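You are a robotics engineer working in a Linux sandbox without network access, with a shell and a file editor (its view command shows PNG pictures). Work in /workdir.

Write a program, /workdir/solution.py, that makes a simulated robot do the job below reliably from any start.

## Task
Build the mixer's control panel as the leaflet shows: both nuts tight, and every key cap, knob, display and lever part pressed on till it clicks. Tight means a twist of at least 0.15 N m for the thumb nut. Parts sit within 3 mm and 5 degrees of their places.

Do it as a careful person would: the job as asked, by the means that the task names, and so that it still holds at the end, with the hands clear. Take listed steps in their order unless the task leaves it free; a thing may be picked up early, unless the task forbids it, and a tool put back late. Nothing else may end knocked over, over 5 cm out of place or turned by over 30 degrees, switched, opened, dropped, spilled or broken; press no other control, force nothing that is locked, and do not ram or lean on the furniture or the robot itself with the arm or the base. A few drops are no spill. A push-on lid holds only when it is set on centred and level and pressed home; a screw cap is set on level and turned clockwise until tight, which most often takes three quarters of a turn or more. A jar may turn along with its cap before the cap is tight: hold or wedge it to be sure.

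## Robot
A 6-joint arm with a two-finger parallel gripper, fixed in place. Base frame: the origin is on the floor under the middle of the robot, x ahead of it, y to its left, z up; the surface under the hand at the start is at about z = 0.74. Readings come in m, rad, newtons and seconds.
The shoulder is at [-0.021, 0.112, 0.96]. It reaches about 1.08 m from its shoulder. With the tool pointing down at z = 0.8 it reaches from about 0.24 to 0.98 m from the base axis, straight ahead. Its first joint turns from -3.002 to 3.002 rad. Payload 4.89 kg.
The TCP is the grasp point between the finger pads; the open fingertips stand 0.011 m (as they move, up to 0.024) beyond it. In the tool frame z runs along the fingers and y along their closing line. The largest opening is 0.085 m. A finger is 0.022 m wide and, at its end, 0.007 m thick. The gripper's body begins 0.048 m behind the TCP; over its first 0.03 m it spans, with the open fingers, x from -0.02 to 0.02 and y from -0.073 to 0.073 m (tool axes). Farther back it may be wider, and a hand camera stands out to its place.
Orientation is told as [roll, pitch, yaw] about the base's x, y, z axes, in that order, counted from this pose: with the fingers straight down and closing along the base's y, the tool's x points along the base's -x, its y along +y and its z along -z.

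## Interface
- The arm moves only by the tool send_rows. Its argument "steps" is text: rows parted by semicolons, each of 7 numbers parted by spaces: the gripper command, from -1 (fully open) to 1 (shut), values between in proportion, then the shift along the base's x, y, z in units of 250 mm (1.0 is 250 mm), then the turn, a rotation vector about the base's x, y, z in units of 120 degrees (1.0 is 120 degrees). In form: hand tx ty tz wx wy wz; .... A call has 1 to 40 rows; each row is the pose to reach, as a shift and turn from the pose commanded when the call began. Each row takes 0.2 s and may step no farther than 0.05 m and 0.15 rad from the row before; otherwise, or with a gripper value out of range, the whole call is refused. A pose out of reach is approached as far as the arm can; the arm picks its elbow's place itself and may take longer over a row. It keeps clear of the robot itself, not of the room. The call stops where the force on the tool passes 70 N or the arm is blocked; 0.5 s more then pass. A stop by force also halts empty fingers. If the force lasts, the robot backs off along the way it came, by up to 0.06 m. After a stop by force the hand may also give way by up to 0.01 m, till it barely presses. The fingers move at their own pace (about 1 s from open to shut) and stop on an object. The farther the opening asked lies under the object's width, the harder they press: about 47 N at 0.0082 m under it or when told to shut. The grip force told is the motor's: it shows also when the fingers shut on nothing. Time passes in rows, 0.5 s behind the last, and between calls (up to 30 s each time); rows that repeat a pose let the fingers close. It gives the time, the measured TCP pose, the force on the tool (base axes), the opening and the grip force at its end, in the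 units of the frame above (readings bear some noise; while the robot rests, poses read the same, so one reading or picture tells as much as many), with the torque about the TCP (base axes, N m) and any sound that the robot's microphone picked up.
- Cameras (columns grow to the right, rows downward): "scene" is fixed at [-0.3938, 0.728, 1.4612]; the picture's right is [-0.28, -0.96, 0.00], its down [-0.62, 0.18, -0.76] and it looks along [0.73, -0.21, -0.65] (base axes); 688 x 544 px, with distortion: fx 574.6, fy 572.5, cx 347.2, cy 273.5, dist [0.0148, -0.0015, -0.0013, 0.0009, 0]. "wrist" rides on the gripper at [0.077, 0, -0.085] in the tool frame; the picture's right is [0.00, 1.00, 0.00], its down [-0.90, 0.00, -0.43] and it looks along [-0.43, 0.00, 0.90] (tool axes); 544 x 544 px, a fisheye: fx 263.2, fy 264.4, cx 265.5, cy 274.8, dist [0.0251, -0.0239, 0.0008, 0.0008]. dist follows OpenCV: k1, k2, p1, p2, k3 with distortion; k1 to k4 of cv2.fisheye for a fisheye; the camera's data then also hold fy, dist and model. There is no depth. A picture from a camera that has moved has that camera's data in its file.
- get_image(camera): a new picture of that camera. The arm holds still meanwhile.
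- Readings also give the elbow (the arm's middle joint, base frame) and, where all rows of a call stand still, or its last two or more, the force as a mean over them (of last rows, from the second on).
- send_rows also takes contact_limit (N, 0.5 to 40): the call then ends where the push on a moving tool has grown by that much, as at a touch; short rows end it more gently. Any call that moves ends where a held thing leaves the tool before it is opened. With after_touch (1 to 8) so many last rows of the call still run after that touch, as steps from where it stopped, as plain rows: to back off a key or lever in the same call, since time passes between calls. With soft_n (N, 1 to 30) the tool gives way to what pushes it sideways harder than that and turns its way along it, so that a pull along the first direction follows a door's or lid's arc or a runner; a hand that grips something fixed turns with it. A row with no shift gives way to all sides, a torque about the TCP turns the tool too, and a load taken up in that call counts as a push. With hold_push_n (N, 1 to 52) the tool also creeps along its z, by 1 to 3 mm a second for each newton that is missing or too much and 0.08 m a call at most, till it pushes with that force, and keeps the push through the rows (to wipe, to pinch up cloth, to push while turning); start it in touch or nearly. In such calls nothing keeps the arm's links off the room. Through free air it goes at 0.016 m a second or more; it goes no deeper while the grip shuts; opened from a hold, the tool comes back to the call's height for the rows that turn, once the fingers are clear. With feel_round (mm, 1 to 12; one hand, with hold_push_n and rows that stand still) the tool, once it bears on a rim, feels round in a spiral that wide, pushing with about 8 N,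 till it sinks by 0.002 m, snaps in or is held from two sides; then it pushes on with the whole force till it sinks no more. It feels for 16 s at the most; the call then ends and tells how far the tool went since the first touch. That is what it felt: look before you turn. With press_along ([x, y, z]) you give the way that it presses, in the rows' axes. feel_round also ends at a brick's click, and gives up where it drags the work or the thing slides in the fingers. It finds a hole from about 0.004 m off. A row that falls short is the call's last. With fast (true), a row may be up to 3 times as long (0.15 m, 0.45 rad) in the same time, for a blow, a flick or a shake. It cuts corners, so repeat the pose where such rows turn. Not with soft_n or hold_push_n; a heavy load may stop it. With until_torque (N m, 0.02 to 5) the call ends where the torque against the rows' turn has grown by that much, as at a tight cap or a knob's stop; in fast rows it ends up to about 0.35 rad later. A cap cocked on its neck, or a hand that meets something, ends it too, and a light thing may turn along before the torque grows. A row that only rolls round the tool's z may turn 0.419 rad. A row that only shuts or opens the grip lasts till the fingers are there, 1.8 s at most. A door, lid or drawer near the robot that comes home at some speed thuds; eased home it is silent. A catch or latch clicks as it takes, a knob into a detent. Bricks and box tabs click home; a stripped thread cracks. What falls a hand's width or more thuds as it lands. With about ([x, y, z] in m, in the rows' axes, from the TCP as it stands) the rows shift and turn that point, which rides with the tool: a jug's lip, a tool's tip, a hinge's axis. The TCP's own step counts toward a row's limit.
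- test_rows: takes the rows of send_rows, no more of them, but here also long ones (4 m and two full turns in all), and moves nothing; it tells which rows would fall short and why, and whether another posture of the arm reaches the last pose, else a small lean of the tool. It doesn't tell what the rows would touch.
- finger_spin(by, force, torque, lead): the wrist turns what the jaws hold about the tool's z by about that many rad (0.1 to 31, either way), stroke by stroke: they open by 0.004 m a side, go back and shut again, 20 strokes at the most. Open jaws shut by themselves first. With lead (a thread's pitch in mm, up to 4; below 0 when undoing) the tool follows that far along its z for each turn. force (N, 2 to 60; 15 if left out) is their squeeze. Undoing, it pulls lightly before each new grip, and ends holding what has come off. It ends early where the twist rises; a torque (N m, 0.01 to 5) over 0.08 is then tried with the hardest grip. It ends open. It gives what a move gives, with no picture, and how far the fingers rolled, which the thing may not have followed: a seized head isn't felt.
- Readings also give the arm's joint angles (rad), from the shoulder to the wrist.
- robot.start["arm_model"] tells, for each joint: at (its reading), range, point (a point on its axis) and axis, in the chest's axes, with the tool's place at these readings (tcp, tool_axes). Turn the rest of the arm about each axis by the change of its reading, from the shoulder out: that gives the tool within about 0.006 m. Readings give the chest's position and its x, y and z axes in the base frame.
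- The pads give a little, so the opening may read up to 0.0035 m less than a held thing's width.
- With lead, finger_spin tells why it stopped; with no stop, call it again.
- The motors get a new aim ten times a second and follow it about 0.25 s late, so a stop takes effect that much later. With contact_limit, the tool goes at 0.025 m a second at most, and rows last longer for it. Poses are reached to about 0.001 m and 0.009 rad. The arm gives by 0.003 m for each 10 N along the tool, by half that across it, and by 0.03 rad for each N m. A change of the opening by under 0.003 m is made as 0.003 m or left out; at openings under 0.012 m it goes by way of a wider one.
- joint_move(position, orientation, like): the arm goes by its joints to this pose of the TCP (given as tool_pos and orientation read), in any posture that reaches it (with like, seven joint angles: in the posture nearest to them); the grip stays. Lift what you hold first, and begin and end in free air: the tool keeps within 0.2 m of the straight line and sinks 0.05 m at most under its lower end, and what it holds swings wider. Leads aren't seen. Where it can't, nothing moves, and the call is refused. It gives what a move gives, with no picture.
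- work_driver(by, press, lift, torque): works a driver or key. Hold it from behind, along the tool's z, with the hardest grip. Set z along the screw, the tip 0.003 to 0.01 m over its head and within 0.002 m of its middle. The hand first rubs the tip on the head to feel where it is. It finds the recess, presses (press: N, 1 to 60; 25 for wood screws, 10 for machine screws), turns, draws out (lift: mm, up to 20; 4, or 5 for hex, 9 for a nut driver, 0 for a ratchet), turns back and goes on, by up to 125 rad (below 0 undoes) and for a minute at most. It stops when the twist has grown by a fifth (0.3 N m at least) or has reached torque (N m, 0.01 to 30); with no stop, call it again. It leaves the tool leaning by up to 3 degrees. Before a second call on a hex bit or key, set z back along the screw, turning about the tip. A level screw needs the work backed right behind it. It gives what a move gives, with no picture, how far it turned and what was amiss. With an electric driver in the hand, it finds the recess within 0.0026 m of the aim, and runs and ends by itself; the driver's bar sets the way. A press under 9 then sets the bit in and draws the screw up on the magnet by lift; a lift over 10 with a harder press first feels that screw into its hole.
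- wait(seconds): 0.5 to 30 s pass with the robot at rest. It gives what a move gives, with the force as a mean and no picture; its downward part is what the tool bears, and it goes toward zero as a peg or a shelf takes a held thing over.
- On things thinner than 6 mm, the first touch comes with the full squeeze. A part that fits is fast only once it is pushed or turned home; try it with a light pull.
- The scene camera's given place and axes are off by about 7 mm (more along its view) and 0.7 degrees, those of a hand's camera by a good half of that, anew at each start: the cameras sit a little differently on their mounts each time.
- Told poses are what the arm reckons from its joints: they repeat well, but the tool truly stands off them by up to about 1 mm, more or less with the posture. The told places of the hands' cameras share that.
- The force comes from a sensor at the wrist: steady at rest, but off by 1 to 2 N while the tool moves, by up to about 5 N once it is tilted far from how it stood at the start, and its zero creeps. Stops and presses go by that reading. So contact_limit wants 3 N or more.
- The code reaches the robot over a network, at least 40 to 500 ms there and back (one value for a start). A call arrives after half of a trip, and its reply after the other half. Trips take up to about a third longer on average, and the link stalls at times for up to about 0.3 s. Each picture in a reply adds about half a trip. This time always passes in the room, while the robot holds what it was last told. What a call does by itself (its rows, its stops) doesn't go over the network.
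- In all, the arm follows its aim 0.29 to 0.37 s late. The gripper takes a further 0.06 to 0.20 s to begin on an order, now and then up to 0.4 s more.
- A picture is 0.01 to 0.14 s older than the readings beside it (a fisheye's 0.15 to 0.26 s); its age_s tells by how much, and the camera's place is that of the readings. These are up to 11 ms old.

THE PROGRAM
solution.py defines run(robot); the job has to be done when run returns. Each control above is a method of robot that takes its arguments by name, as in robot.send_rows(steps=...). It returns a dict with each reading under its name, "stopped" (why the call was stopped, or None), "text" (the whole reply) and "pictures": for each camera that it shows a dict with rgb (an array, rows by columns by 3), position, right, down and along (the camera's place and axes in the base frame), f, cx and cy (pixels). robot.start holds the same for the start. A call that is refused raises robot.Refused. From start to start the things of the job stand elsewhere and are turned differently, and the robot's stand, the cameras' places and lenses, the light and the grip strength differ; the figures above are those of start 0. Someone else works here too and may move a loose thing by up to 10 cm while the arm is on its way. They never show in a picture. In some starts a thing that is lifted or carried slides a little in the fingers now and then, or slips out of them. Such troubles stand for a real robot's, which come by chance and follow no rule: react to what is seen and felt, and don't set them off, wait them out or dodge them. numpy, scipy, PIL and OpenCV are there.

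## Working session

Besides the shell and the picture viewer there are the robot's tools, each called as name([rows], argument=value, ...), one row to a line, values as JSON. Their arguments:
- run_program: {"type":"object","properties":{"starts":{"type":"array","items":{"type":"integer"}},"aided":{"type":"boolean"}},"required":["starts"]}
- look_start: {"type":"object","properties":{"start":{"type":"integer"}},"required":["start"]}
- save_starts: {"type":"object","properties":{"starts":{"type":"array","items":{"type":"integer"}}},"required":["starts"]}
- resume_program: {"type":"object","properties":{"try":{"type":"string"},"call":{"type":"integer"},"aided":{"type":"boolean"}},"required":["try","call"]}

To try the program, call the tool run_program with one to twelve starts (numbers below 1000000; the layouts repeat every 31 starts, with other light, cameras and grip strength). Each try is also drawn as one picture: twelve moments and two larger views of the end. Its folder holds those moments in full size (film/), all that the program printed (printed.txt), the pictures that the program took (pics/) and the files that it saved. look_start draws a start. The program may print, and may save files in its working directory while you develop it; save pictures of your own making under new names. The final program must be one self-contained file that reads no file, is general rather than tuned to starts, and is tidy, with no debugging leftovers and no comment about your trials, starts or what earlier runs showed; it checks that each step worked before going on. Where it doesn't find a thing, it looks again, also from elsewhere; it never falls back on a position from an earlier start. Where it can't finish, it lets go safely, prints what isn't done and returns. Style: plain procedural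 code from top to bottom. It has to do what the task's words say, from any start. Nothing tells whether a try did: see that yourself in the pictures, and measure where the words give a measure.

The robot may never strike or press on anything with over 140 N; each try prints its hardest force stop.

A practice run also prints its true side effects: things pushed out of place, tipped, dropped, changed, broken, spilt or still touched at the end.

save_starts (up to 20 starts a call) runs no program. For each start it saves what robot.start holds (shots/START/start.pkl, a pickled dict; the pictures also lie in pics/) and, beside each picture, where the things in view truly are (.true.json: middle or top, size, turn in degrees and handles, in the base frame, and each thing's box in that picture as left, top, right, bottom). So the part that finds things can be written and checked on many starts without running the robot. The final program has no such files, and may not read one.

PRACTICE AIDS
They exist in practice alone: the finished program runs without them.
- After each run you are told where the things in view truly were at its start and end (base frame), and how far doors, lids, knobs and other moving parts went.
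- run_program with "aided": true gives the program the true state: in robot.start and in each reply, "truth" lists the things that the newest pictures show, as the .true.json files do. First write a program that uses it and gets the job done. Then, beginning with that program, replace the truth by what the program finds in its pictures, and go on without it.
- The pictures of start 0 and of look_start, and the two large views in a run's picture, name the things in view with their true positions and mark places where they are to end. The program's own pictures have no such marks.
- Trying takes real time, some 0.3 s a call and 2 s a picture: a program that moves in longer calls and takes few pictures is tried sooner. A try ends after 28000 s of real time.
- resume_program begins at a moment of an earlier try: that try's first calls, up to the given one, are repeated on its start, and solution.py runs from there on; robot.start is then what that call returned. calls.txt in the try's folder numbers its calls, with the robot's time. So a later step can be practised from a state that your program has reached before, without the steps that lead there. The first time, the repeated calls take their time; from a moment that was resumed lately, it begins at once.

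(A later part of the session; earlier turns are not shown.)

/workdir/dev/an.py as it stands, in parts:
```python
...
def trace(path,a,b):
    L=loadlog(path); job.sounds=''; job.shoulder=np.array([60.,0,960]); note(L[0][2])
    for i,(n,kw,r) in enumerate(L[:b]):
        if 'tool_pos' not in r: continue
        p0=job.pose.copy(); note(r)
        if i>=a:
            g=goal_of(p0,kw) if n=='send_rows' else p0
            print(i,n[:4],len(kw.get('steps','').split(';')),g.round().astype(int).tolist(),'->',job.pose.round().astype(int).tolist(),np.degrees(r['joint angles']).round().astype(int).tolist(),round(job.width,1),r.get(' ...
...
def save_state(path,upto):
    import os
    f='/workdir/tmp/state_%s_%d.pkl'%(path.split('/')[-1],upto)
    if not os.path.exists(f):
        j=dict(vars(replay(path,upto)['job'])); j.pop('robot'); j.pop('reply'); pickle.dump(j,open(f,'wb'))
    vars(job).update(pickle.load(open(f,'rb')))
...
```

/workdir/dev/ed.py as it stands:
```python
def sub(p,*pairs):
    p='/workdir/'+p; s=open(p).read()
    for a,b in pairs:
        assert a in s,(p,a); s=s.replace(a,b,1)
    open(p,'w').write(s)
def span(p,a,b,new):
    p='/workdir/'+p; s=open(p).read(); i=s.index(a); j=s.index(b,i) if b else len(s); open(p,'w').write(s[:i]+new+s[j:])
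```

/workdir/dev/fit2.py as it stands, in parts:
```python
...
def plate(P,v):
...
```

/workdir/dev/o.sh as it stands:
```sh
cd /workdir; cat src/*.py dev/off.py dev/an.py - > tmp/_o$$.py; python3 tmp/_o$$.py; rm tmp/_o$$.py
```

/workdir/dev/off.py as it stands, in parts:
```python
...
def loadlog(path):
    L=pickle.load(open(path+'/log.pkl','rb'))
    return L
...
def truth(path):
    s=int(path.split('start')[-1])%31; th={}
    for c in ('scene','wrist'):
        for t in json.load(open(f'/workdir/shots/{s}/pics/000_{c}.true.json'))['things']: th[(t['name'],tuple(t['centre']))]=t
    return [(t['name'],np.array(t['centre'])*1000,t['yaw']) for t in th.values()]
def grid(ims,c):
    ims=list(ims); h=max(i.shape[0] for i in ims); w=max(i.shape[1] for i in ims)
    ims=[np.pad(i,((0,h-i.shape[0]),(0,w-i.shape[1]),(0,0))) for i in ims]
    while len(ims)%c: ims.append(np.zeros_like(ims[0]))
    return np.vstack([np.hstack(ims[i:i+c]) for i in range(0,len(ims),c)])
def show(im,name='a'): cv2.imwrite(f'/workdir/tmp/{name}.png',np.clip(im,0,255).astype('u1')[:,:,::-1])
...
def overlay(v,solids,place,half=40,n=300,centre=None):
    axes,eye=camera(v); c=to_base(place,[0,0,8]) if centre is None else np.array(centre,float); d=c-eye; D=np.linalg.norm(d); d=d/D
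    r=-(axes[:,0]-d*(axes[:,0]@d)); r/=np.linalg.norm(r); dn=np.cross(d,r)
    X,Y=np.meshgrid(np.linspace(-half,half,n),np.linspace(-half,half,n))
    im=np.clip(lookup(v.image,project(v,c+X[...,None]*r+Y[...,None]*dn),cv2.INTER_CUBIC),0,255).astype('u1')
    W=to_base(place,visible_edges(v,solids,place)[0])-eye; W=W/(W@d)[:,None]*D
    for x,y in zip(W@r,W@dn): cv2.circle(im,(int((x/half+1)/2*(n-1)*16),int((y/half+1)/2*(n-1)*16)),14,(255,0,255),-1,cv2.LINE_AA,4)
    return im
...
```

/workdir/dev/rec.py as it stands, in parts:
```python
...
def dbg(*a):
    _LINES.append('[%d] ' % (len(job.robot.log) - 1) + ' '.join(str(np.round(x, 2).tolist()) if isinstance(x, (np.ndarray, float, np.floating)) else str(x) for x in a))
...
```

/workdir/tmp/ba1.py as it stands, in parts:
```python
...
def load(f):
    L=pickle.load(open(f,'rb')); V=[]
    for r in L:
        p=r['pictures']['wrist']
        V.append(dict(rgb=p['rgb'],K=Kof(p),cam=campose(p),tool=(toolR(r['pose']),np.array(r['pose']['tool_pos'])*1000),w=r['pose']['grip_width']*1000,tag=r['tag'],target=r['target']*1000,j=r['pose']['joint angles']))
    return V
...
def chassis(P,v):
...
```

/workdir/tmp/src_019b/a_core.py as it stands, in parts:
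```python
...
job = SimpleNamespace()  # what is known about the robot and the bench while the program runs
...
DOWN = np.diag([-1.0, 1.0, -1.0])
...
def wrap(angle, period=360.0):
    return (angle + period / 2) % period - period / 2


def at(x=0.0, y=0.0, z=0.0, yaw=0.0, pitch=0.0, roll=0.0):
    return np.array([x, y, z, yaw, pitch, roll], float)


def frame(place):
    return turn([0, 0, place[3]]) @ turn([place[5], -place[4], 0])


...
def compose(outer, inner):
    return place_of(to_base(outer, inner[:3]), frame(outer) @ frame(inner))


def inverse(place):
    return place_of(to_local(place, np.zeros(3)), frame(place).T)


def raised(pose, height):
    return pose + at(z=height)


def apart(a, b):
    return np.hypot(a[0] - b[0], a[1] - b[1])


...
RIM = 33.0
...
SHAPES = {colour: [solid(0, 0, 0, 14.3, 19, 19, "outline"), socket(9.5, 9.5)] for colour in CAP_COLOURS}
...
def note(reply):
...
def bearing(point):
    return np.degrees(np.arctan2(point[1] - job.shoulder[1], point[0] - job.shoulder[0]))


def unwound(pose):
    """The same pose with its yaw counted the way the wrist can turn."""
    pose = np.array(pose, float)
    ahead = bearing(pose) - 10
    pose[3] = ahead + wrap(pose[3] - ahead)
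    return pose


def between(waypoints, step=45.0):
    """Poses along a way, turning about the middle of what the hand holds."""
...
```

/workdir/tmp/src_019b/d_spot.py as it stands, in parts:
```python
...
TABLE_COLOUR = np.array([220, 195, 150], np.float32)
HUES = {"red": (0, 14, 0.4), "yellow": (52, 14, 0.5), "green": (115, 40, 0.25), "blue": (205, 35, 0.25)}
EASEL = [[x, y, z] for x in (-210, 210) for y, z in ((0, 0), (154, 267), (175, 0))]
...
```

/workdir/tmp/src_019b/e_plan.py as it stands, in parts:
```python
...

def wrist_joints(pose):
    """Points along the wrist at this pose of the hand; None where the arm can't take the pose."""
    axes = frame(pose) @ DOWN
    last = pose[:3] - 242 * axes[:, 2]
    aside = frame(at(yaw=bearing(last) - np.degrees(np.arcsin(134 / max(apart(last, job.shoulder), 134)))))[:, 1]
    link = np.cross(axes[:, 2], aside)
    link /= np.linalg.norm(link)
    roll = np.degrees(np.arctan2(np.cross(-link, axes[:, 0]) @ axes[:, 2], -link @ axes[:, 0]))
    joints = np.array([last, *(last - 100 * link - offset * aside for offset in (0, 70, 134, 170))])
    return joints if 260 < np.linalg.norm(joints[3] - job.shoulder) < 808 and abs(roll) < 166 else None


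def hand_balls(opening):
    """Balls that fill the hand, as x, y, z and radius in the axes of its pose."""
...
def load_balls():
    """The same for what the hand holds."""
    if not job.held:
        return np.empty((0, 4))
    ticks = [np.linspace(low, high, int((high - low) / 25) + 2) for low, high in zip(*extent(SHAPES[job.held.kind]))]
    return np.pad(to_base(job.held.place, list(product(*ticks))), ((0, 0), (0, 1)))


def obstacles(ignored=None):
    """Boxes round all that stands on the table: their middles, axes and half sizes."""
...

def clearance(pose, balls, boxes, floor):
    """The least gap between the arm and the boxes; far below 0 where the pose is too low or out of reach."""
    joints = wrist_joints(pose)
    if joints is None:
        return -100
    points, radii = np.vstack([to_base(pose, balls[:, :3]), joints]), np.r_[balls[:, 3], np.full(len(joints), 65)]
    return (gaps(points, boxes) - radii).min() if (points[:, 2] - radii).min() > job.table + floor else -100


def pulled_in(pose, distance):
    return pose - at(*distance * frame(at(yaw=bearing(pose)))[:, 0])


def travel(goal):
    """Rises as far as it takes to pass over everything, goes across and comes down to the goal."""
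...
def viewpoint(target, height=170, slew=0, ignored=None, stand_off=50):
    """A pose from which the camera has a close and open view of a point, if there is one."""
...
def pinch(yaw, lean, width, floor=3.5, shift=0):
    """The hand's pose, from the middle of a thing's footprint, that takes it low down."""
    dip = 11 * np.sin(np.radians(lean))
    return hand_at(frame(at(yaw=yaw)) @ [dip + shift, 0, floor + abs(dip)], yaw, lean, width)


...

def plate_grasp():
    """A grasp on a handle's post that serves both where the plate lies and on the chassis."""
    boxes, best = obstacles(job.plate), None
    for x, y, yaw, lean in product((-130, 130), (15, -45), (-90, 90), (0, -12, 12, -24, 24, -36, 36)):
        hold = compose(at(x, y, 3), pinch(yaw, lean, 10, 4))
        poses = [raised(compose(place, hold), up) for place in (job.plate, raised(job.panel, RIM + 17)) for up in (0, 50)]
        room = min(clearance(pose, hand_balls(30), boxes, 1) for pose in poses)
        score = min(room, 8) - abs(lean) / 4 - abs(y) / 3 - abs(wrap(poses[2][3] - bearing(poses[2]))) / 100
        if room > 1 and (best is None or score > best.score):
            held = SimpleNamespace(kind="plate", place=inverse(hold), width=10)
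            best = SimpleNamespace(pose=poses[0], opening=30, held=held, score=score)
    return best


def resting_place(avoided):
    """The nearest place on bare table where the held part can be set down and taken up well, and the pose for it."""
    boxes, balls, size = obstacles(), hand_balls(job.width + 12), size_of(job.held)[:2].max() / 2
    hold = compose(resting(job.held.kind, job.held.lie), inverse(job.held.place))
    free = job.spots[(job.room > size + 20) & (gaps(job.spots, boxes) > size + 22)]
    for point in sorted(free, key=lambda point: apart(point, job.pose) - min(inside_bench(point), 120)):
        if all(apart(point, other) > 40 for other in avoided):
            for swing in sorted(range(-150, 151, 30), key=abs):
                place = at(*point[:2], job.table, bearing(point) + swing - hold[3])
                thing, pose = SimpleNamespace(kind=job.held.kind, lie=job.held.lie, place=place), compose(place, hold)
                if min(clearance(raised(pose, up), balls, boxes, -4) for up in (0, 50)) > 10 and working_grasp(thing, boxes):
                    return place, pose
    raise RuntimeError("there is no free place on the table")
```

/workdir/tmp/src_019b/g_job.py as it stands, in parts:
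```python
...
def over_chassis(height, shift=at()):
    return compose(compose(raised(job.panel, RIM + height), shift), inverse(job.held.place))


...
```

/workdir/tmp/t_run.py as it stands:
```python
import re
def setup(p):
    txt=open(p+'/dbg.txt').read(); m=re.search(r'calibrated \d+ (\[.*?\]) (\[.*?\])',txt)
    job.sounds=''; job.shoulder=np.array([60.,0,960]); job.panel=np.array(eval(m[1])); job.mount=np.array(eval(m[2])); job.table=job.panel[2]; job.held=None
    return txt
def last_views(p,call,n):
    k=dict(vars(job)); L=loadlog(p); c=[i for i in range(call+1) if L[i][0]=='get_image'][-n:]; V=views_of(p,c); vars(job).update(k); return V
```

```bash
cd /workdir; python3 - <<'E'
import re,glob
for p in sorted(glob.glob('runs/01[79]*')):
    L=open(p+'/dbg.txt').read().split('\n'); out=[]
    for i,l in enumerate(L):
        m=re.match(r'\[(\d+)\] follow (\[.*\]) ([\d.]+)',l)
        if m and float(m[3])>0.65:
            d=eval(m[2])
            if max(abs(d[0]),abs(d[1]))>2 or abs(d[2])>1:
                nx=[x for x in L[i+1:i+3] if 'follow' not in x]
                out.append('%s %s %s'%(m[1],[round(x) for x in d],' '.join(nx[0].split()[1:3]) if nx else ''))
    print(p[5:],' | '.join(out))
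E
grep -nE "display|SKIPPED" runs/019_start15/dbg.txt | tail -30 | cut -c1-150
```

```text
017_start10 
017_start3 
017_start4 
017_start5 
017_start6 
017_start7 
017_start8 
017_start9 
019_start11 345 [2, 0, 0] in hand | 1000 [0, 13, 5] SEATED stem
019_start12 420 [-3, 0, -1] in hand | 936 [1, 2, 1] SEATED stem
019_start13 787 [0, 12, 5] SEATED stem
019_start14 
019_start15 811 [0, -3, -1] in hand | 1186 [0, 10, 5] SEATED stem
019_start16 
019_start17 
019_start18 1107 [0, 14, 6] SEATED stem
5:[14] survey [437.51, 612.36, 739.25, -45.25, -0.0, 0.0] [-3.49, 2.31, 1.69, -0.01, -0.22, -0.03] green668,623 nut659,527 green722,485 red379,483 blu
203:[707] SKIPPED green
276:[906] examine display 1 [412.24, 407.85, 738.2, 48.25, -0.0, 0.0] display0 0.91 0.91 |
277:[908] examine display 1 [411.85, 407.52, 738.2, 48.17, -0.0, 0.0] display0 1.00 1.00 |
278:[910] examine display 1 [412.29, 407.49, 738.2, 48.29, -0.0, 0.0] display0 1.00 1.00 |
284:[932] survey [433.29, 610.15, 738.2, -46.52, -0.0, 0.0] [-3.46, 2.3, 2.84, -0.07, -0.07, -0.04] grip597,331 stem588,673 display412,407 green349,53
285:[934] examine display 1 [412.32, 407.85, 738.2, 48.36, -0.0, 0.0] display0 0.91 0.91 |
286:[936] examine display 1 [411.77, 407.82, 738.2, 48.22, -0.0, 0.0] display0 1.00 1.00 |
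287:[938] examine display 1 [412.34, 407.28, 738.2, 48.32, -0.0, 0.0] display0 1.00 1.00 |
292:[958] survey [433.23, 610.05, 738.2, -46.51, -0.0, 0.0] [-3.46, 2.3, 2.84, -0.07, -0.07, -0.04] grip597,330 stem589,672 display411,407 green352,53
293:[960] examine display 1 [412.34, 407.87, 738.2, 48.35, -0.0, 0.0] display0 0.91 0.91 |
297:[967] examine display 1 [411.57, 407.7, 738.2, 48.19, -0.0, 0.0] display0 1.00 1.00 |
298:[969] examine display 1 [412.49, 407.47, 738.2, 48.26, -0.0, 0.0] display0 1.00 1.00 |
303:[989] survey [433.29, 610.41, 738.2, -46.5, -0.0, 0.0] [-3.46, 2.3, 2.84, -0.07, -0.07, -0.04] grip597,331 stem589,673 display412,407 green349,539
304:[991] examine display 1 [412.17, 407.6, 738.2, 48.3, -0.0, 0.0] display0 0.91 0.91 |
305:[993] examine display 1 [411.84, 407.77, 738.2, 48.2, -0.0, 0.0] display0 1.00 1.00 |
306:[995] examine display 1 [412.44, 407.56, 738.2, 48.33, -0.0, 0.0] display0 1.00 1.00 |
311:[1015] survey [433.19, 610.25, 738.2, -46.5, -0.0, 0.0] [-3.46, 2.3, 2.84, -0.07, -0.07, -0.04] grip597,330 stem589,673 display411,407 green349,53
312:[1017] examine display 1 [412.38, 407.59, 738.2, 48.34, -0.0, 0.0] display0 0.91 0.91 |
313:[1019] examine display 1 [411.69, 407.84, 738.2, 48.22, -0.0, 0.0] display0 0.99 0.99 |
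317:[1026] examine display 1 [412.24, 407.38, 738.2, 48.33, -0.0, 0.0] display0 1.00 1.00 |
322:[1046] survey [433.26, 610.26, 738.2, -46.51, -0.0, 0.0] [-3.46, 2.3, 2.84, -0.07, -0.07, -0.04] grip597,331 stem588,672 display412,407 green349,5
323:[1048] examine display 1 [412.43, 407.88, 738.2, 48.26, -0.0, 0.0] display0 0.92 0.92 |
324:[1052] took display [0.17, -0.38, -0.41, 0.16, 0.23, 0.29] 32.0
333:[1068] SEATED display True [-0.1, 0.31, 1.6, -0.07] 1.0 ['snap']
```

```bash
cd /workdir; grep -E "^\[(932|1046)\] survey" runs/019_start15/dbg.txt | cut -c100-400; (cat tmp/t_run.py; cat <<'E'
p='runs/019_start15'; txt=setup(p)
V=last_views(p,934,1)+last_views(p,936,1)
show(grid([overlay(v,SHAPES['display'],at(412.3,407.8,738.2,48.3),110,400) for v in V],2))
E
) | dev/o.sh
```

```text
p597,331 stem588,673 display412,407 green349,538 grip407,433
ip597,331 stem588,672 display412,407 green349,539 grip407,433
```

View /workdir/tmp/a.png

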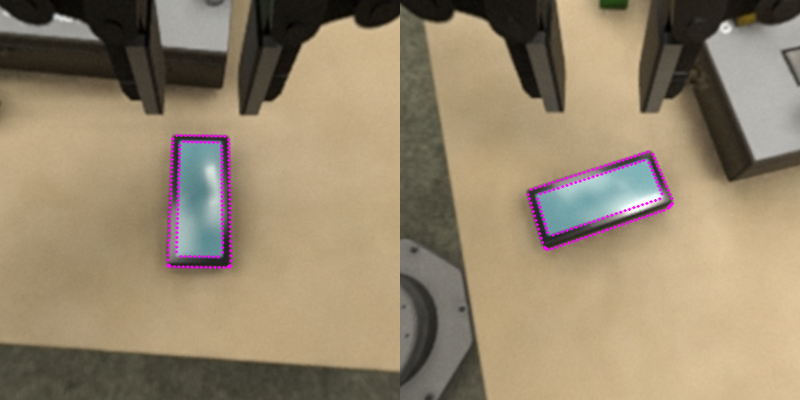

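```bash
cd /workdir; (cat tmp/t_run.py; cat <<'E'
p='runs/019_start17'
save_state(p,37)
job.held.place=np.array([-16.54, 130.01, -33.39, -89.26, 0.75, 0.29])
print(job.pose.round(),job.panel.round())
inward = at(np.sign(-inverse(job.held.place)[0]) * 90)
goal=over_chassis(45,inward); print(goal.round(),unwound(job.pose).round(),unwound(goal).round())
balls, boxes = np.vstack([hand_balls(max(job.opening, job.width)), load_balls()]), obstacles()
for rise,pull in ((50,0),(50,100),(130,100),(200,100),(130,220),(200,220)):
    level = min(job.pose[2], goal[2]) + rise
    start, end = (pulled_in(raised(pose, max(level - pose[2], 0)), pull) for pose in (job.pose, goal))
    print(rise,pull,[int(clearance(q,balls,boxes,30)) for q in [start,*between([start,end],15)]][::3])
trace(p,24,38)
E
) | dev/o.sh
```

```text
[443. 785. 831.  45.   0.  -0.] [541. 610. 740. 121.  -0.   0.]
[ 508.  637.  849. -150.   -0.    1.] [443. 785. 831.  45.   0.  -0.] [508. 637. 849. 210.  -0.   1.]
50 0 [80, 66, 66, -100, -100, -100, -100, -100, -100, -100, -100, -100, -100, 60, 60, 60, 60, 61, 61]
50 100 [68, 62, 61, 61, 60, 60, 60, 60, 60, 60, 60, 61, 61, 60, 60, 61, 61, 61]
130 100 [144, 141, 141, 140, 140, 140, 140, 140, 140, 140, 140, 140, 141, 140, 140, 140, 140, 141]
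200 100 [213, 211, 211, 210, 210, 210, 210, 210, 210, 210, 210, 210, 211, 210, 210, 210, 210, 211]
130 220 [152, 147, 144, 142, 142, 141, 141, 141, 142, 144, 145, 145, 145, 145, 145, 147, 149, 152]
200 220 [219, 215, 213, 212, 211, 211, 211, 211, 212, 213, 214, 215, 215, 215, 215, 215, 216, 218]
25 send 22 [508, 637, 884, -149, 0, 0] -> [508, 638, 884, -149, 0, 0] [45, 45, 0, 65, 110, 90, -166] 30.5  
27 send 7 [462, 715, 849, -149, 0, 0] -> [462, 714, 849, -149, 0, 0] [51, 53, 0, 56, 109, 90, -160] 30.5  
29 send 20 [444, 778, 824, 61, 0, 0] -> [444, 778, 824, 61, 0, 0] [55, 62, 0, 41, 103, 90, -6] 30.5  
30 send 5 [443, 785, 821, 46, 0, 0] -> [443, 785, 822, 46, 0, 0] [55, 63, 0, 39, 103, 90, 9] 30.5  
32 send 5 [443, 785, 821, 46, 0, 0] -> [443, 785, 822, 46, 0, 0] [55, 63, 0, 39, 103, 90, 9] 30.5  
33 send 2 [443, 785, 795, 46, 0, 0] -> [443, 785, 795, 46, 0, 0] [55, 65, 0, 41, 106, 90, 9] 30.5  
34 send 6 [443, 785, 771, 46, 0, 0] -> [442, 785, 771, 45, 0, 0] [55, 66, 0, 41, 107, 90, 10] 30.5  
35 send 3 [442, 785, 771, 45, 0, 0] -> [442, 785, 772, 45, 0, 0] [55, 66, 0, 41, 107, 90, 10] 8.9  
36 send 5 [442, 785, 832, 45, 0, 0] -> [443, 785, 831, 45, 0, 0] [55, 63, 0, 39, 102, 90, 10] 8.9  
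```

```bash
cd /workdir; ls shots | wc -l; (cat tmp/t_run.py; cat <<'E'
for s in range(31):
    T=truth('x_start%d'%s); d={k:[t for t in T if k in t[0]] for k in ('chassis','plate','leaflet')}
    print(s,*['%s %d,%d %d'%(k[0],*v[0][1][:2],v[0][2]) if v else k+'?' for k,v in d.items()],end=' || ' if s%2==0 else '\n')
st=pickle.load(open('shots/0/start.pkl','rb')); print(); print(np.degrees(st['arm_model']['range']).round())
E
) | dev/o.sh
```

```text
31
0 c 362,570 -40 p 269,949 -117 leaflet? || 1 c 414,626 -45 p 177,926 -37 leaflet?
2 c 567,543 -45 p 392,918 -41 leaflet? || 3 c 479,522 36 p 347,955 -152 leaflet?
4 c 389,573 -45 p 218,871 -40 leaflet? || 5 c 330,562 50 p 179,872 -62 leaflet?
6 c 530,502 -45 p 322,864 -44 leaflet? || 7 c 480,611 44 p 356,897 64 leaflet?
8 c 512,500 -42 p 356,798 -132 leaflet? || 9 c 596,572 -44 p 393,855 -66 leaflet?
10 c 479,582 -54 p 347,928 38 leaflet? || 11 c 555,547 -53 p 340,915 144 leaflet?
12 c 553,541 -133 p 248,868 -47 leaflet? || 13 c 484,618 -48 p 256,954 -119 leaflet?
14 c 495,598 -44 p 268,883 120 leaflet? || 15 c 437,612 -45 p 204,975 -47 leaflet?
16 c 393,574 -50 p 228,854 -45 leaflet? || 17 c 541,610 121 p 339,864 -44 leaflet?
18 c 495,608 -45 p 299,951 -36 leaflet? || 19 c 501,431 -52 p 322,743 -46 leaflet?
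20 c 466,575 -43 p 229,790 -52 leaflet? || 21 c 522,595 121 p 242,877 69 leaflet?
22 c 501,588 -138 p 181,934 60 leaflet? || 23 c 534,545 -37 p 251,859 -61 leaflet?
24 c 531,529 -42 p 279,841 -58 leaflet? || 25 c 548,514 129 p 343,802 -42 leaflet?
26 c 619,561 -151 p 418,858 -43 leaflet? || 27 c 585,623 -42 p 370,853 -45 leaflet?
28 c 636,396 -45 p 436,710 -129 leaflet? || 29 c 454,567 58 p 277,773 -45 leaflet?
30 c 566,537 -45 p 374,793 -48 leaflet? || 
[[-170.  170.]
 [ -95.  112.]
 [   0.    0.]
 [   2.  164.]
 [ -66.  273.]
 [-170.  170.]
 [-175.  175.]]
```

```bash
cd /workdir; python3 - <<'E'
exec(open('/workdir/dev/ed.py').read())
sub('src/e_plan.py',
('''def wrist_joints(pose):
    """Points along the wrist at this pose of the hand; None where the arm can't take the pose."""''',
'''def wrist_joints(pose, slack):
    """Points along the wrist at this pose of the hand; None where the arm can't take the pose with ease."""'''),
('''    return joints if 260 < np.linalg.norm(joints[3] - job.shoulder) < 808 and abs(roll) < 166 else None''',
'''    return joints if 260 < np.linalg.norm(joints[3] - job.shoulder) < 808 + slack and abs(roll) < 166 + slack else None'''),
('def clearance(pose, balls, boxes, floor):','def clearance(pose, balls, boxes, floor, slack=0):'),
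('joints = wrist_joints(pose)\n','joints = wrist_joints(pose, slack)\n'),
('''        if all(clearance(pose, balls, boxes, 30) > 8 for pose in [start, *between([start, end], 15)]) \\
                and all(clearance(pose, balls, boxes, 20) > 0 for pose in legs):''',
'''        if all(clearance(pose, balls, boxes, 30, 5) > 8 for pose in [start, *between([start, end], 15)]) \\
                and all(clearance(pose, balls, boxes, 20, 5) > 0 for pose in legs):'''))
sub('src/d_spot.py',('"blue": (205, 35, 0.25)','"blue": (218, 20, 0.3)'))
E
cat > tmp/t_plate.py <<'E'
def plate_case(panel,plate):
    job.sounds=''; job.shoulder=np.array([60.,0,960]); job.table=740.; job.held=None; job.plate_on=False; job.loose=[]; job.fitted=[]; job.opening=job.width=30
    job.panel,job.plate=panel,plate; job.leaflet=compose(at(*panel[:2],740,-45),at(0,215,0)); 
    g=globals()
    def go(*w,**k): job.pose=w[-1]
    g['go']=go
    job.pose=viewpoint(raised(plate,35),200)
    grasp=plate_grasp()
    if grasp is None: return 'NO GRASP'
    inward = at(np.sign(-inverse(grasp.held.place)[0]) * 90)
    try:
        st='look1'
        for up, shift in ((80, inward), (45, at())): travel(compose(compose(raised(job.panel, RIM + up), shift), inverse(grasp.held.place))); st='look2'
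        st='pick'; travel(raised(grasp.pose,50)); job.held=grasp.held; job.plate=None; job.pose=raised(grasp.pose,60); job.width=9; job.opening=0
        st='carry'; travel(over_chassis(45,inward))
    except RuntimeError: return 'FAIL '+st
    return 'ok %.0f'%grasp.score
E
(cat tmp/t_plate.py; cat <<'E'
for s in range(31):
    T=truth('x_start%d'%s); d=[[t for t in T if k in t[0]][0] for k in ('chassis','plate')]
    print(s,plate_case(*[at(*t[1][:2],740,t[2]) for t in d]),end=' | ')
E
) | dev/o.sh; grep -h "search" runs/019_start1[1-8]/dbg.txt | awk 'NR%1==0' | grep "^\[14\]" | awk 'NR%4==1||NR%4==3{print $4,$5,$7}' | paste - -
```

```text
0 ok 3 | 1 ok 3 | 2 ok -0 | 3 ok 2 | 4 ok 3 | 5 ok 2 | 6 ok 3 | 7 ok 2 | 8 ok 3 | 9 ok 3 | 10 ok 3 | 11 ok -3 | 12 ok 2 | 13 ok 3 | 14 ok 3 | 15 ok -0 | 16 ok 3 | 17 ok 1 | 18 ok -0 | 19 ok 3 | 20 ok 3 | 21 ok 3 | 22 ok 2 | 23 ok 3 | 24 ok 3 | 25 ok -0 | 26 ok 2 | 27 ok 3 | 28 ok 3 | 29 ok 2 | 30 ok 3 | 555.85, 547.98, -52.56]	614.97, 823.84, -46.64]
552.35, 542.27, -133.08]	643.21, 760.92, -49.42]
483.14, 617.84, -47.72]	721.13, 678.08, -50.1]
495.13, 598.09, -43.94]	666.83, 778.92, -42.08]
437.51, 612.36, -45.25]	578.38, 775.95, -42.97]
392.53, 574.37, -49.82]	580.75, 753.44, -49.18]
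540.11, 610.64, 120.74]	722.12, 724.66, -46.76]
493.43, 609.39, -44.87]	627.26, 824.0, -44.72]
```

```bash
cd /workdir; (cat tmp/t_plate.py; cat <<'E'
rng=np.random.default_rng(0); from collections import Counter
base=[]
for s in range(31):
    T=truth('x_start%d'%s); base.append([[t for t in T if k in t[0]][0] for k in ('chassis','plate')])
C=Counter()
for i in range(150):
    c,p=base[rng.integers(31)]
    yc,yp=(rng.uniform(-180,180),rng.uniform(-180,180)) if i<60 else (rng.uniform(115,155),rng.uniform(-60,-30)) if i<120 else (rng.uniform(-60,-30),rng.uniform(115,155))
    r=plate_case(at(*c[1][:2],740,yc),at(*p[1][:2],740,yp)); C[(min(i//60,2),r[:2])]+=1
    if r[:2]!='ok': print(r,c[1][:2].round(),round(yc),p[1][:2].round(),round(yp))
print(C)
E
) | dev/o.sh
```

```text
NO GRASP [484. 618.] -21 [256. 954.] 155
FAIL carry [362. 570.] 126 [269. 949.] -34
NO GRASP [619. 561.] 142 [418. 858.] -39
FAIL look1 [548. 514.] 131 [343. 802.] -33
NO GRASP [541. 610.] 154 [339. 864.] -42
NO GRASP [495. 608.] 135 [299. 951.] -38
NO GRASP [596. 572.] 150 [393. 855.] -46
FAIL look1 [636. 396.] 118 [436. 710.] -34
NO GRASP [541. 610.] 135 [339. 864.] -30
NO GRASP [437. 612.] 154 [204. 975.] -36
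NO GRASP [484. 618.] 141 [256. 954.] -33
NO GRASP [567. 543.] 128 [392. 918.] -30
NO GRASP [555. 547.] 146 [340. 915.] -45
NO GRASP [484. 618.] 143 [256. 954.] -36
NO GRASP [437. 612.] 134 [204. 975.] -34
FAIL carry [596. 572.] 120 [393. 855.] -32
NO GRASP [495. 608.] 142 [299. 951.] -35
NO GRASP [479. 522.] -54 [347. 955.] 150
FAIL look1 [389. 573.] -45 [218. 871.] 151
NO GRASP [362. 570.] -41 [269. 949.] 139
NO GRASP [567. 543.] -48 [392. 918.] 155
NO GRASP [619. 561.] -42 [418. 858.] 134
Counter({(0, 'ok'): 59, (1, 'ok'): 44, (2, 'ok'): 25, (1, 'NO'): 12, (1, 'FA'): 4, (2, 'NO'): 4, (0, 'NO'): 1, (2, 'FA'): 1})
```

```bash
cd /workdir; (cat <<'E'
def model(pose):
    axes = frame(pose) @ DOWN
    last = pose[:3] - 242 * axes[:, 2]
    aside = frame(at(yaw=bearing(last) - np.degrees(np.arcsin(134 / max(apart(last, job.shoulder), 134)))))[:, 1]
    link = np.cross(axes[:, 2], aside); link /= np.linalg.norm(link)
    roll = np.degrees(np.arctan2(np.cross(-link, axes[:, 0]) @ axes[:, 2], -link @ axes[:, 0]))
    return roll, np.linalg.norm(last - 100 * link - 134 * aside - job.shoulder)
R=[]
for p in ['runs/019_start11','runs/019_start17','runs/019_start14']:
    L=loadlog(p); job.sounds=''; st=L[0][2]
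    job.shoulder = 1000 * (np.array(st["arm_model"]["point"][0]) + st["chest position"])
    for n,k,r in L:
        if 'tool_pos' in r: note(r); R.append([*model(job.pose),*np.degrees(r['joint angles'])[[6,3]]])
R=np.array(R); big=np.abs(R[:,2])>140
print(job.shoulder, np.percentile(np.abs(R[big,0])-np.abs(R[big,2]),[0,50,100]), R[np.argsort(-R[:,1])[:200:40]].round(1))
E
) | dev/o.sh
```

```text
[ 60.   0. 960.] [-0.08951732  0.00833497  0.14012161] [[  -8.1  807.7   -8.1   17.4]
 [ -46.3  803.4  -46.3   20.9]
 [-161.3  797.6 -161.3   25.1]
 [  -6.7  782.7   -6.6   33.3]
 [ -18.4  775.7  -18.4   36.6]]
```

```bash
cd /workdir; python3 - <<'E'
exec(open('/workdir/dev/ed.py').read())
sub('src/e_plan.py',
('< 808 + slack and abs(roll) < 166 + slack','< 808 + slack and abs(roll) < 170 + slack'),
('boxes, 30, 5) > 8','boxes, 30, 4) > 8'),('boxes, 20, 5) > 0','boxes, 20, 4) > 0'))
span('src/e_plan.py','def plate_grasp():','def resting_place','''def plate_grasp(plate):
    """A grasp on a handle's post that serves both where the plate lies and on the chassis.

    It comes with a shift over the chassis from which the camera sees well past the plate.
    """
    boxes, best = obstacles(job.plate), None
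    for x, y, yaw, lean, aside in product((-130, 130), (15, -45), (-90, 90), (0, -12, 12, -24, 24, -36, 36), (90, 45, 0)):
        hold, shift = compose(at(x, y, 3), pinch(yaw, lean, 10, 4)), at(-np.sign(x) * aside)
        places = plate, raised(job.panel, RIM + 17), compose(raised(job.panel, RIM + 45), shift)
        poses = [raised(compose(place, hold), up) for place in places for up in (0, 50)]
        room = min(clearance(pose, hand_balls(30), boxes, 1) for pose in poses)
        score = min(room, 8) - abs(lean) / 4 - abs(y) / 3 + aside / 10 - abs(wrap(poses[2][3] - bearing(poses[2]))) / 100
        if room > 1 and (best is None or score > best.score):
            held = SimpleNamespace(kind="plate", place=inverse(hold), width=10)
            best = SimpleNamespace(pose=poses[0], opening=30, held=held, shift=shift, score=score)
    return best


''')
sub('tmp/t_plate.py',('plate_grasp()','plate_grasp(plate)'),('inward = at(np.sign(-inverse(grasp.held.place)[0]) * 90)','inward=grasp.shift'))
E
(cat tmp/t_plate.py; cat <<'E'
rng=np.random.default_rng(0); from collections import Counter
base=[]
for s in range(31):
    T=truth('x_start%d'%s); base.append([[t for t in T if k in t[0]][0] for k in ('chassis','plate')])
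C=Counter()
for i in range(150):
    c,p=base[rng.integers(31)]
    yc,yp=(rng.uniform(-180,180),rng.uniform(-180,180)) if i<60 else (rng.uniform(115,155),rng.uniform(-60,-30)) if i<120 else (rng.uniform(-60,-30),rng.uniform(115,155))
    r=plate_case(at(*c[1][:2],740,yc),at(*p[1][:2],740,yp)); C[(min(i//60,2),r[:2])]+=1
    if r[:2]!='ok': print(r,c[1][:2].round(),round(yc),p[1][:2].round(),round(yp))
print(C)
E
) | dev/o.sh
```

```text
FAIL carry [362. 570.] 126 [269. 949.] -34
NO GRASP [619. 561.] 142 [418. 858.] -39
NO GRASP [495. 608.] 135 [299. 951.] -38
NO GRASP [484. 618.] 141 [256. 954.] -33
NO GRASP [484. 618.] 143 [256. 954.] -36
NO GRASP [495. 608.] 142 [299. 951.] -35
NO GRASP [619. 561.] -42 [418. 858.] 134
Counter({(0, 'ok'): 60, (1, 'ok'): 54, (2, 'ok'): 29, (1, 'NO'): 5, (1, 'FA'): 1, (2, 'NO'): 1})
```

```bash
cd /workdir; for r in runs/01[3-9]*; do awk -v r=$r '/SEATED|examine/{exit} /TROUBLE|LOST/{print r, substr($0,1,170)}' $r/dbg.txt; done; echo; grep -h "LOST" runs/01[3-7]*/dbg.txt | cut -c1-140 | head -30; grep -h "plate in hand" runs/01[3-9]*/dbg.txt | awk '{gsub(/[\[\],]/,""); if ($10>3||$10<-3||$9>3||$9<-3||$11<0.85) print}' | head -20
```

```text
runs/016_start3 [25] TROUBLE a move fell short: out of reach
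runs/016_start3 [26] TROUBLE there is no clear way for the arm
runs/016_start3 [27] TROUBLE there is no clear way for the arm
runs/016_start3 [28] TROUBLE there is no clear way for the arm
runs/016_start3 [29] TROUBLE there is no clear way for the arm
runs/016_start4 [25] TROUBLE a move fell short: out of reach
runs/016_start4 [26] TROUBLE there is no clear way for the arm
runs/016_start4 [27] TROUBLE there is no clear way for the arm
runs/016_start4 [28] TROUBLE there is no clear way for the arm
runs/016_start4 [29] TROUBLE there is no clear way for the arm
runs/016_start5 [37] TROUBLE the chassis or the face plate has been moved
runs/016_start5 [49] TROUBLE a move fell short: out of reach
runs/016_start5 [50] TROUBLE there is no clear way for the arm
runs/016_start5 [51] TROUBLE there is no clear way for the arm
runs/016_start5 [52] TROUBLE there is no clear way for the arm
runs/016_start5 [53] TROUBLE there is no clear way for the arm
runs/016_start6 [37] TROUBLE a move fell short: stopped in row 15: the force on the tool passed its limit at 82 N (the readings are from after the stop); the commanded pose is now the me
runs/016_start7 [25] TROUBLE a move fell short: out of reach
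runs/016_start7 [26] TROUBLE there is no clear way for the arm
runs/016_start7 [27] TROUBLE there is no clear way for the arm
runs/016_start7 [28] TROUBLE there is no clear way for the arm
runs/016_start7 [29] TROUBLE there is no clear way for the arm
runs/016_start8 [25] TROUBLE a move fell short: out of reach
runs/016_start8 [26] TROUBLE there is no clear way for the arm
runs/016_start8 [27] TROUBLE there is no clear way for the arm
runs/016_start8 [28] TROUBLE there is no clear way for the arm
runs/016_start8 [29] TROUBLE there is no clear way for the arm
runs/017_start7 [39] TROUBLE a move fell short: stopped in row 4: the held thing left the tool; the commanded pose is now the measured one
runs/017_start7 [45] LOST [396.59, 849.26, 878.43, 58.64, -0.88, 0.02] knob450,758 white348,973 white428,964 nut332,943 white388,924 white365,880 stem304,890 white326,805
runs/019_start17 [37] TROUBLE there is no clear way for the arm

[354] LOST [619.18, 256.78, 790.09, -145.09, -12.91, 0.1] stem584,235
[367] LOST [579.6, 210.01, 789.37, -158.28, -0.02, -0.16]
[219] LOST [650.5, 336.5, 818.81, -7.91, 0.17, -0.17] yellow694,421 green770,261
[45] LOST [396.59, 849.26, 878.43, 58.64, -0.88, 0.02] knob450,758 white348,973 white428,964 nut332,943 white388,924 white365,880 stem304,89
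[420] LOST [671.37, 511.76, 790.05, 63.77, 0.17, 0.11] grip640,503
[358] LOST [678.36, 547.67, 789.86, 72.02, 0.11, -0.0] stem651,549
36 plate in hand -18.28 127.83 -28.49 -90.98 1.34 -14.01 0.48
40 plate in hand -17.68 127.71 -29.28 -91.83 3.71 -12.63 0.58
44 plate in hand -19.76 129.78 -28.57 -89.77 0.37 -12.72 0.62
46 plate in hand -17.48 128.08 -29.9 -91.67 3.74 -9.99 0.57
50 plate in hand -19.57 129.54 -29.45 -89.74 0.9 -11.22 0.61
52 plate in hand -21.22 128.78 -28.19 -89.23 -0.41 -12.44 0.57
57 plate in hand -21.02 129.59 -32.21 -88.77 0.17 -7.27 0.97
59 plate in hand -22.44 128.62 -29.45 -88.14 -0.67 -4.08 0.72
63 plate in hand -19.77 129.68 -32.97 -88.96 0.0 -4.07 0.97
36 plate in hand -18.63 131.15 -31.24 -88.89 0.56 0.56 0.62
39 plate in hand -4.49 129.32 -42.24 -89.65 1.5 24.09 1.0
44 plate in hand -5.9 128.89 -44.64 -88.84 2.52 24.01 0.97
50 plate in hand -5.65 128.96 -44.68 -88.96 2.5 24.18 1.0
40 plate in hand -23.09 128.94 -34.05 -88.29 1.84 -12.32 0.96
44 plate in hand -24.2 128.61 -34.65 -87.85 2.2 -12.31 0.96
50 plate in hand -23.96 128.61 -35.15 -87.97 2.31 -12.19 0.93
38 plate in hand -23.67 128.99 -33.86 -88.25 1.9 -12.09 0.96
42 plate in hand -24.32 128.73 -34.39 -87.98 2.19 -12.1 0.96
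45 plate in hand -24.91 128.65 -34.59 -87.75 2.27 -12.36 0.93
```

```bash
cd /workdir; python3 - <<'E'
import re,glob,numpy as np,collections
D=collections.defaultdict(list)
for p in sorted(glob.glob('runs/01[79]*')):
    for m in re.finditer(r'SEATED (\w+) (\w+) (\[.*?\]) ([\d.]+)',open(p+'/dbg.txt').read()):
        if m[2]=='True': D[m[1]].append([*eval(m[3]),float(m[4])])
        else: print(p,m[0])
for k,v in D.items():
    v=np.array(v); print(k,len(v),'min',v.min(0).round(1),'max',v.max(0).round(1), 'z',np.percentile(v[:,2],[10,50,90]).round(1))
E
grep -h -B1 -A3 "felt" runs/01[79]*/dbg.txt | cut -c1-200 | head -40; grep -h spin runs/019_start1[12]/dbg.txt | cut -c1-250
```

```text
runs/019_start14 SEATED grip False [1.34, 0.3, -0.61, -0.56] 0.27
runs/019_start14 SEATED grip False [-2.43, 2.33, 6.92, -0.26] 0.35
runs/019_start14 SEATED grip False [2.61, -0.4, -4.79, 0.02] 0.25
runs/019_start14 SEATED grip False [1.89, -0.19, -4.31, -0.82] 0.25
runs/019_start14 SEATED grip False [-2.63, 1.71, 7.15, -1.08] 0.31
runs/019_start14 SEATED grip False [2.56, -0.27, -5.01, 0.01] 0.23
runs/019_start14 SEATED grip False [1.56, 0.25, -2.2, 0.74] 0.24
nut 12 min [-0.1 -0.2 -0.2 -0.5  0.9] max [0.6 0.2 1.4 0.5 1. ] z [0.2 0.6 1. ]
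red 28 min [-0.3 -0.4  0.5 -1.7  0.9] max [0.7 0.2 3.1 1.2 1. ] z [0.7 1.3 2.4]
green 26 min [-0.6 -0.5 -0.1 -0.8  0.9] max [0.4 0.1 1.9 1.8 1. ] z [0.  1.2 1.6]
blue 7 min [-0.8 -1.   0.  -2.4  0.8] max [0.4 0.6 1.9 1.8 1. ] z [0.3 0.7 1.8]
white 7 min [-0.4 -0.   1.2 -1.   0.7] max [-0.2  0.4  2.1  0.3  0.9] z [1.4 1.7 2. ]
yellow 7 min [-0.4 -0.2  0.4 -1.   0.8] max [0.2 0.3 1.7 0.9 0.9] z [0.5 0.9 1.6]
knob 14 min [-0.1 -0.3  0.8 -1.2  1. ] max [0.3 0.2 1.7 0.9 1. ] z [1.  1.2 1.6]
display 3 min [-0.1  0.2  1.4 -0.1  1. ] max [0.  0.3 2.  0.1 1. ] z [1.5 1.6 1.9]
stem 6 min [ 0.2  0.4 -0.9 -3.5  0.8] max [ 0.6  1.  -0.2  0.2  0.9] z [-0.9 -0.7 -0.4]
grip 6 min [-0.3  1.3  2.  -0.5  0.8] max [0.  1.5 2.5 0.5 0.8] z [2.  2.3 2.4]
[84] touch [0.04, 0.31, 11.3, -0.32, -0.11, 0.29] [0.4, -0.2, 0.6] []
[85] felt [-0.26, -0.29, 6.0, 0.08, 0.06, -0.17] [-0.6, -0.4, 0.9] [] stopped in row 5: it sank and bears again, or is held from two sides; the commanded pose is now the measured one
[86] spin [589.8, 529.0, 808.2, -20.9, -0.92, -1.03] None 12.01 [0.0, -0.01, -0.01] []
[87] spin [589.6, 529.2, 806.5, 11.3, -1.72, -0.69] None 12.01 [0.04, 0.08, 0.01] []
[88] spin [589.6, 529.3, 804.8, 43.6, -1.38, 0.11] None 12.01 [-0.03, 0.02, 0.0] []
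--
[137] touch [0.0, 0.58, 4.9, 0.22, 0.0, 0.0] [0.2, 0.5, 0.6] []
[138] felt [-0.6, 0.48, 0.2, 0.27, 0.11, -0.11] [0.3, 0.7, 1.8] ['snap'] stopped in row 5: it sank and bears again, or is held from two sides; the commanded pose is now the measured one
[141] follow [0.08, -0.01, 0.08] 0.89
[141] SEATED red True 0.81 0.97 ['snap']
[143] examine red [74.08, 780.65, 739.31, 51.55, -0.0, 0.0] 1.0 {'red': 10.9}
--
[204] touch [0.19, -0.02, 4.3, -0.07, -0.11, 0.11] [0.6, 0.2, 0.2] []
[205] felt [-0.51, -1.02, 1.1, 0.27, 0.0, -1.09] [0.9, 1.3, 0.7] [] stopped in row 5: it sank and bears again, or is held from two sides; the commanded pose is now the measured one
[206] push 16 [413.3, 581.9, 804.2, 126.22, 0.11, -0.97] [-1.6, -2.6, 15.4] ['snap']
[210] follow [0.3, -0.16, 0.15] 0.87
[210] SEATED green True 0.33 0.84 ['snap']
--
[102] touch [0.27, 0.37, 4.7, 0.09, -0.06, 0.0] [1.2, 0.3, -0.4] []
[103] felt [0.57, 0.27, 0.2, 0.09, 0.0, 0.0] [0.3, -0.3, 1.0] ['snap'] stopped in row 5: it sank and bears again, or is held from two sides; the commanded pose is now the measured one
[106] follow [-0.14, 0.34, 0.11] 0.84
[106] SEATED red True 2.01 1.0 ['snap']
[108] examine red [336.86, 727.1, 739.83, 57.21, -0.0, 0.0] 0.92 {'red': 19.8}
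--
[303] touch [0.12, 0.1, 4.7, 0.28, 0.0, 0.0] [-0.3, -0.8, 0.7] []
[304] felt [-0.08, -0.4, 0.0, 0.28, 0.11, -0.0] [0.5, -0.2, 1.1] ['snap'] stopped in row 5: it sank and bears again, or is held from two sides; the commanded pose is now the measured one
[307] follow [0.05, -0.12, -0.06] 0.89
[307] SEATED white True 0.83 0.89 ['snap']
[309] examine yellow [652.99, 448.05, 739.83, 43.12, -0.0, 0.0] 0.97 {'yellow': 68.0}
--
[319] touch [-0.18, 0.03, 4.4, -0.11, 0.11, 0.17] [0.0, -0.3, 0.3] []
[320] felt [-0.48, -0.37, -0.1, -0.11, 0.0, 0.17] [-0.1, 0.3, 0.9] ['snap'] stopped in row 5: it sank and bears again, or is held from two sides; the commanded pose is now the measured one
[323] follow [0.02, 0.16, -0.04] 0.92
[323] SEATED yellow True 0.61 0.79 ['snap']
[325] examine knob [349.98, 638.14, 739.83, 90.0, -0.0, 0.0] 0.98 {'knob': 36.2}
--
[352] touch [0.01, 0.65, 8.2, 0.11, 0.23, -0.29] [-0.5, -0.4, 0.2] []
[353] felt [0.01, 0.65, 1.6, 0.23, -0.23, -0.23] [-0.2, -0.3, 1.0] [] stopped in row 5: it sank and bears again, or is held from two sides; the commanded pose is now the measured one
[354] push 16 [506.2, 598.4, 806.0, 36.1, -0.11, -0.23] [-3.5, -3.5, 16.6] []
[355] push 24 [506.2, 598.4, 805.9, 36.1, 0.0, -0.17] [-4.5, -5.0, 22.6] []
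[71] spin [535.4, 668.2, 808.0, -20.0, 0.23, -0.57] None 12.01 [-0.01, 0.01, 0.0] []
[72] spin [535.1, 668.4, 805.8, 12.49, 0.29, -1.49] None 12.01 [-0.02, 0.07, -0.01] []
[73] spin [535.3, 668.4, 803.6, 45.1, -0.63, -1.89] None 12.01 [-0.01, 0.03, -0.02] []
[74] spin [535.1, 668.4, 803.1, -50.42, 1.78, -0.11] the twist at the wrist rose to the torque asked for 1.38 [-0.03, 0.04, -0.01] []
[184] spin [666.8, 496.2, 808.2, -19.89, 0.8, -0.57] None 12.01 [-0.04, 0.04, 0.0] []
[185] spin [667.0, 496.7, 805.8, 12.49, 0.11, -1.09] None 12.01 [-0.09, 0.0, 0.0] []
[186] spin [666.8, 496.3, 803.4, 44.93, -0.69, -1.09] None 12.01 [-0.02, 0.04, -0.02] []
[187] spin [666.7, 496.0, 802.0, -31.98, 0.92, -0.63] the twist at the wrist rose to the torque asked for 1.97 [-0.03, 0.07, -0.02] []
[71] spin [669.4, 579.6, 806.4, -101.01, -0.29, -0.4] None 12.01 [-0.03, -0.03, -0.01] []
[72] spin [669.3, 579.6, 804.5, -68.81, -1.2, 0.11] None 12.01 [-0.04, 0.03, 0.0] []
[73] spin [669.6, 579.4, 801.9, -36.68, -1.09, 0.97] None 12.01 [-0.05, 0.07, 0.0] []
[74] spin [669.4, 579.3, 801.0, 77.98, 1.32, 0.17] the twist at the wrist rose to the torque asked for 2.11 [0.02, 0.05, 0.01] []
[166] spin [520.3, 422.1, 808.9, -100.44, 0.11, 0.57] None 12.01 [0.02, -0.01, 0.0] []
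[167] spin [520.5, 422.2, 806.6, -68.18, 0.92, -0.23] None 12.01 [-0.01, 0.09, -0.02] []
[168] spin [520.5, 422.7, 804.6, -35.99, 0.97, -1.09] None 12.01 [0.03, -0.05, 0.0] []
[169] spin [519.9, 422.4, 804.1, 42.23, -0.86, -0.8] the twist at the wrist rose to the torque asked for 4.57 [-0.09, 0.08, -0.01] []
```

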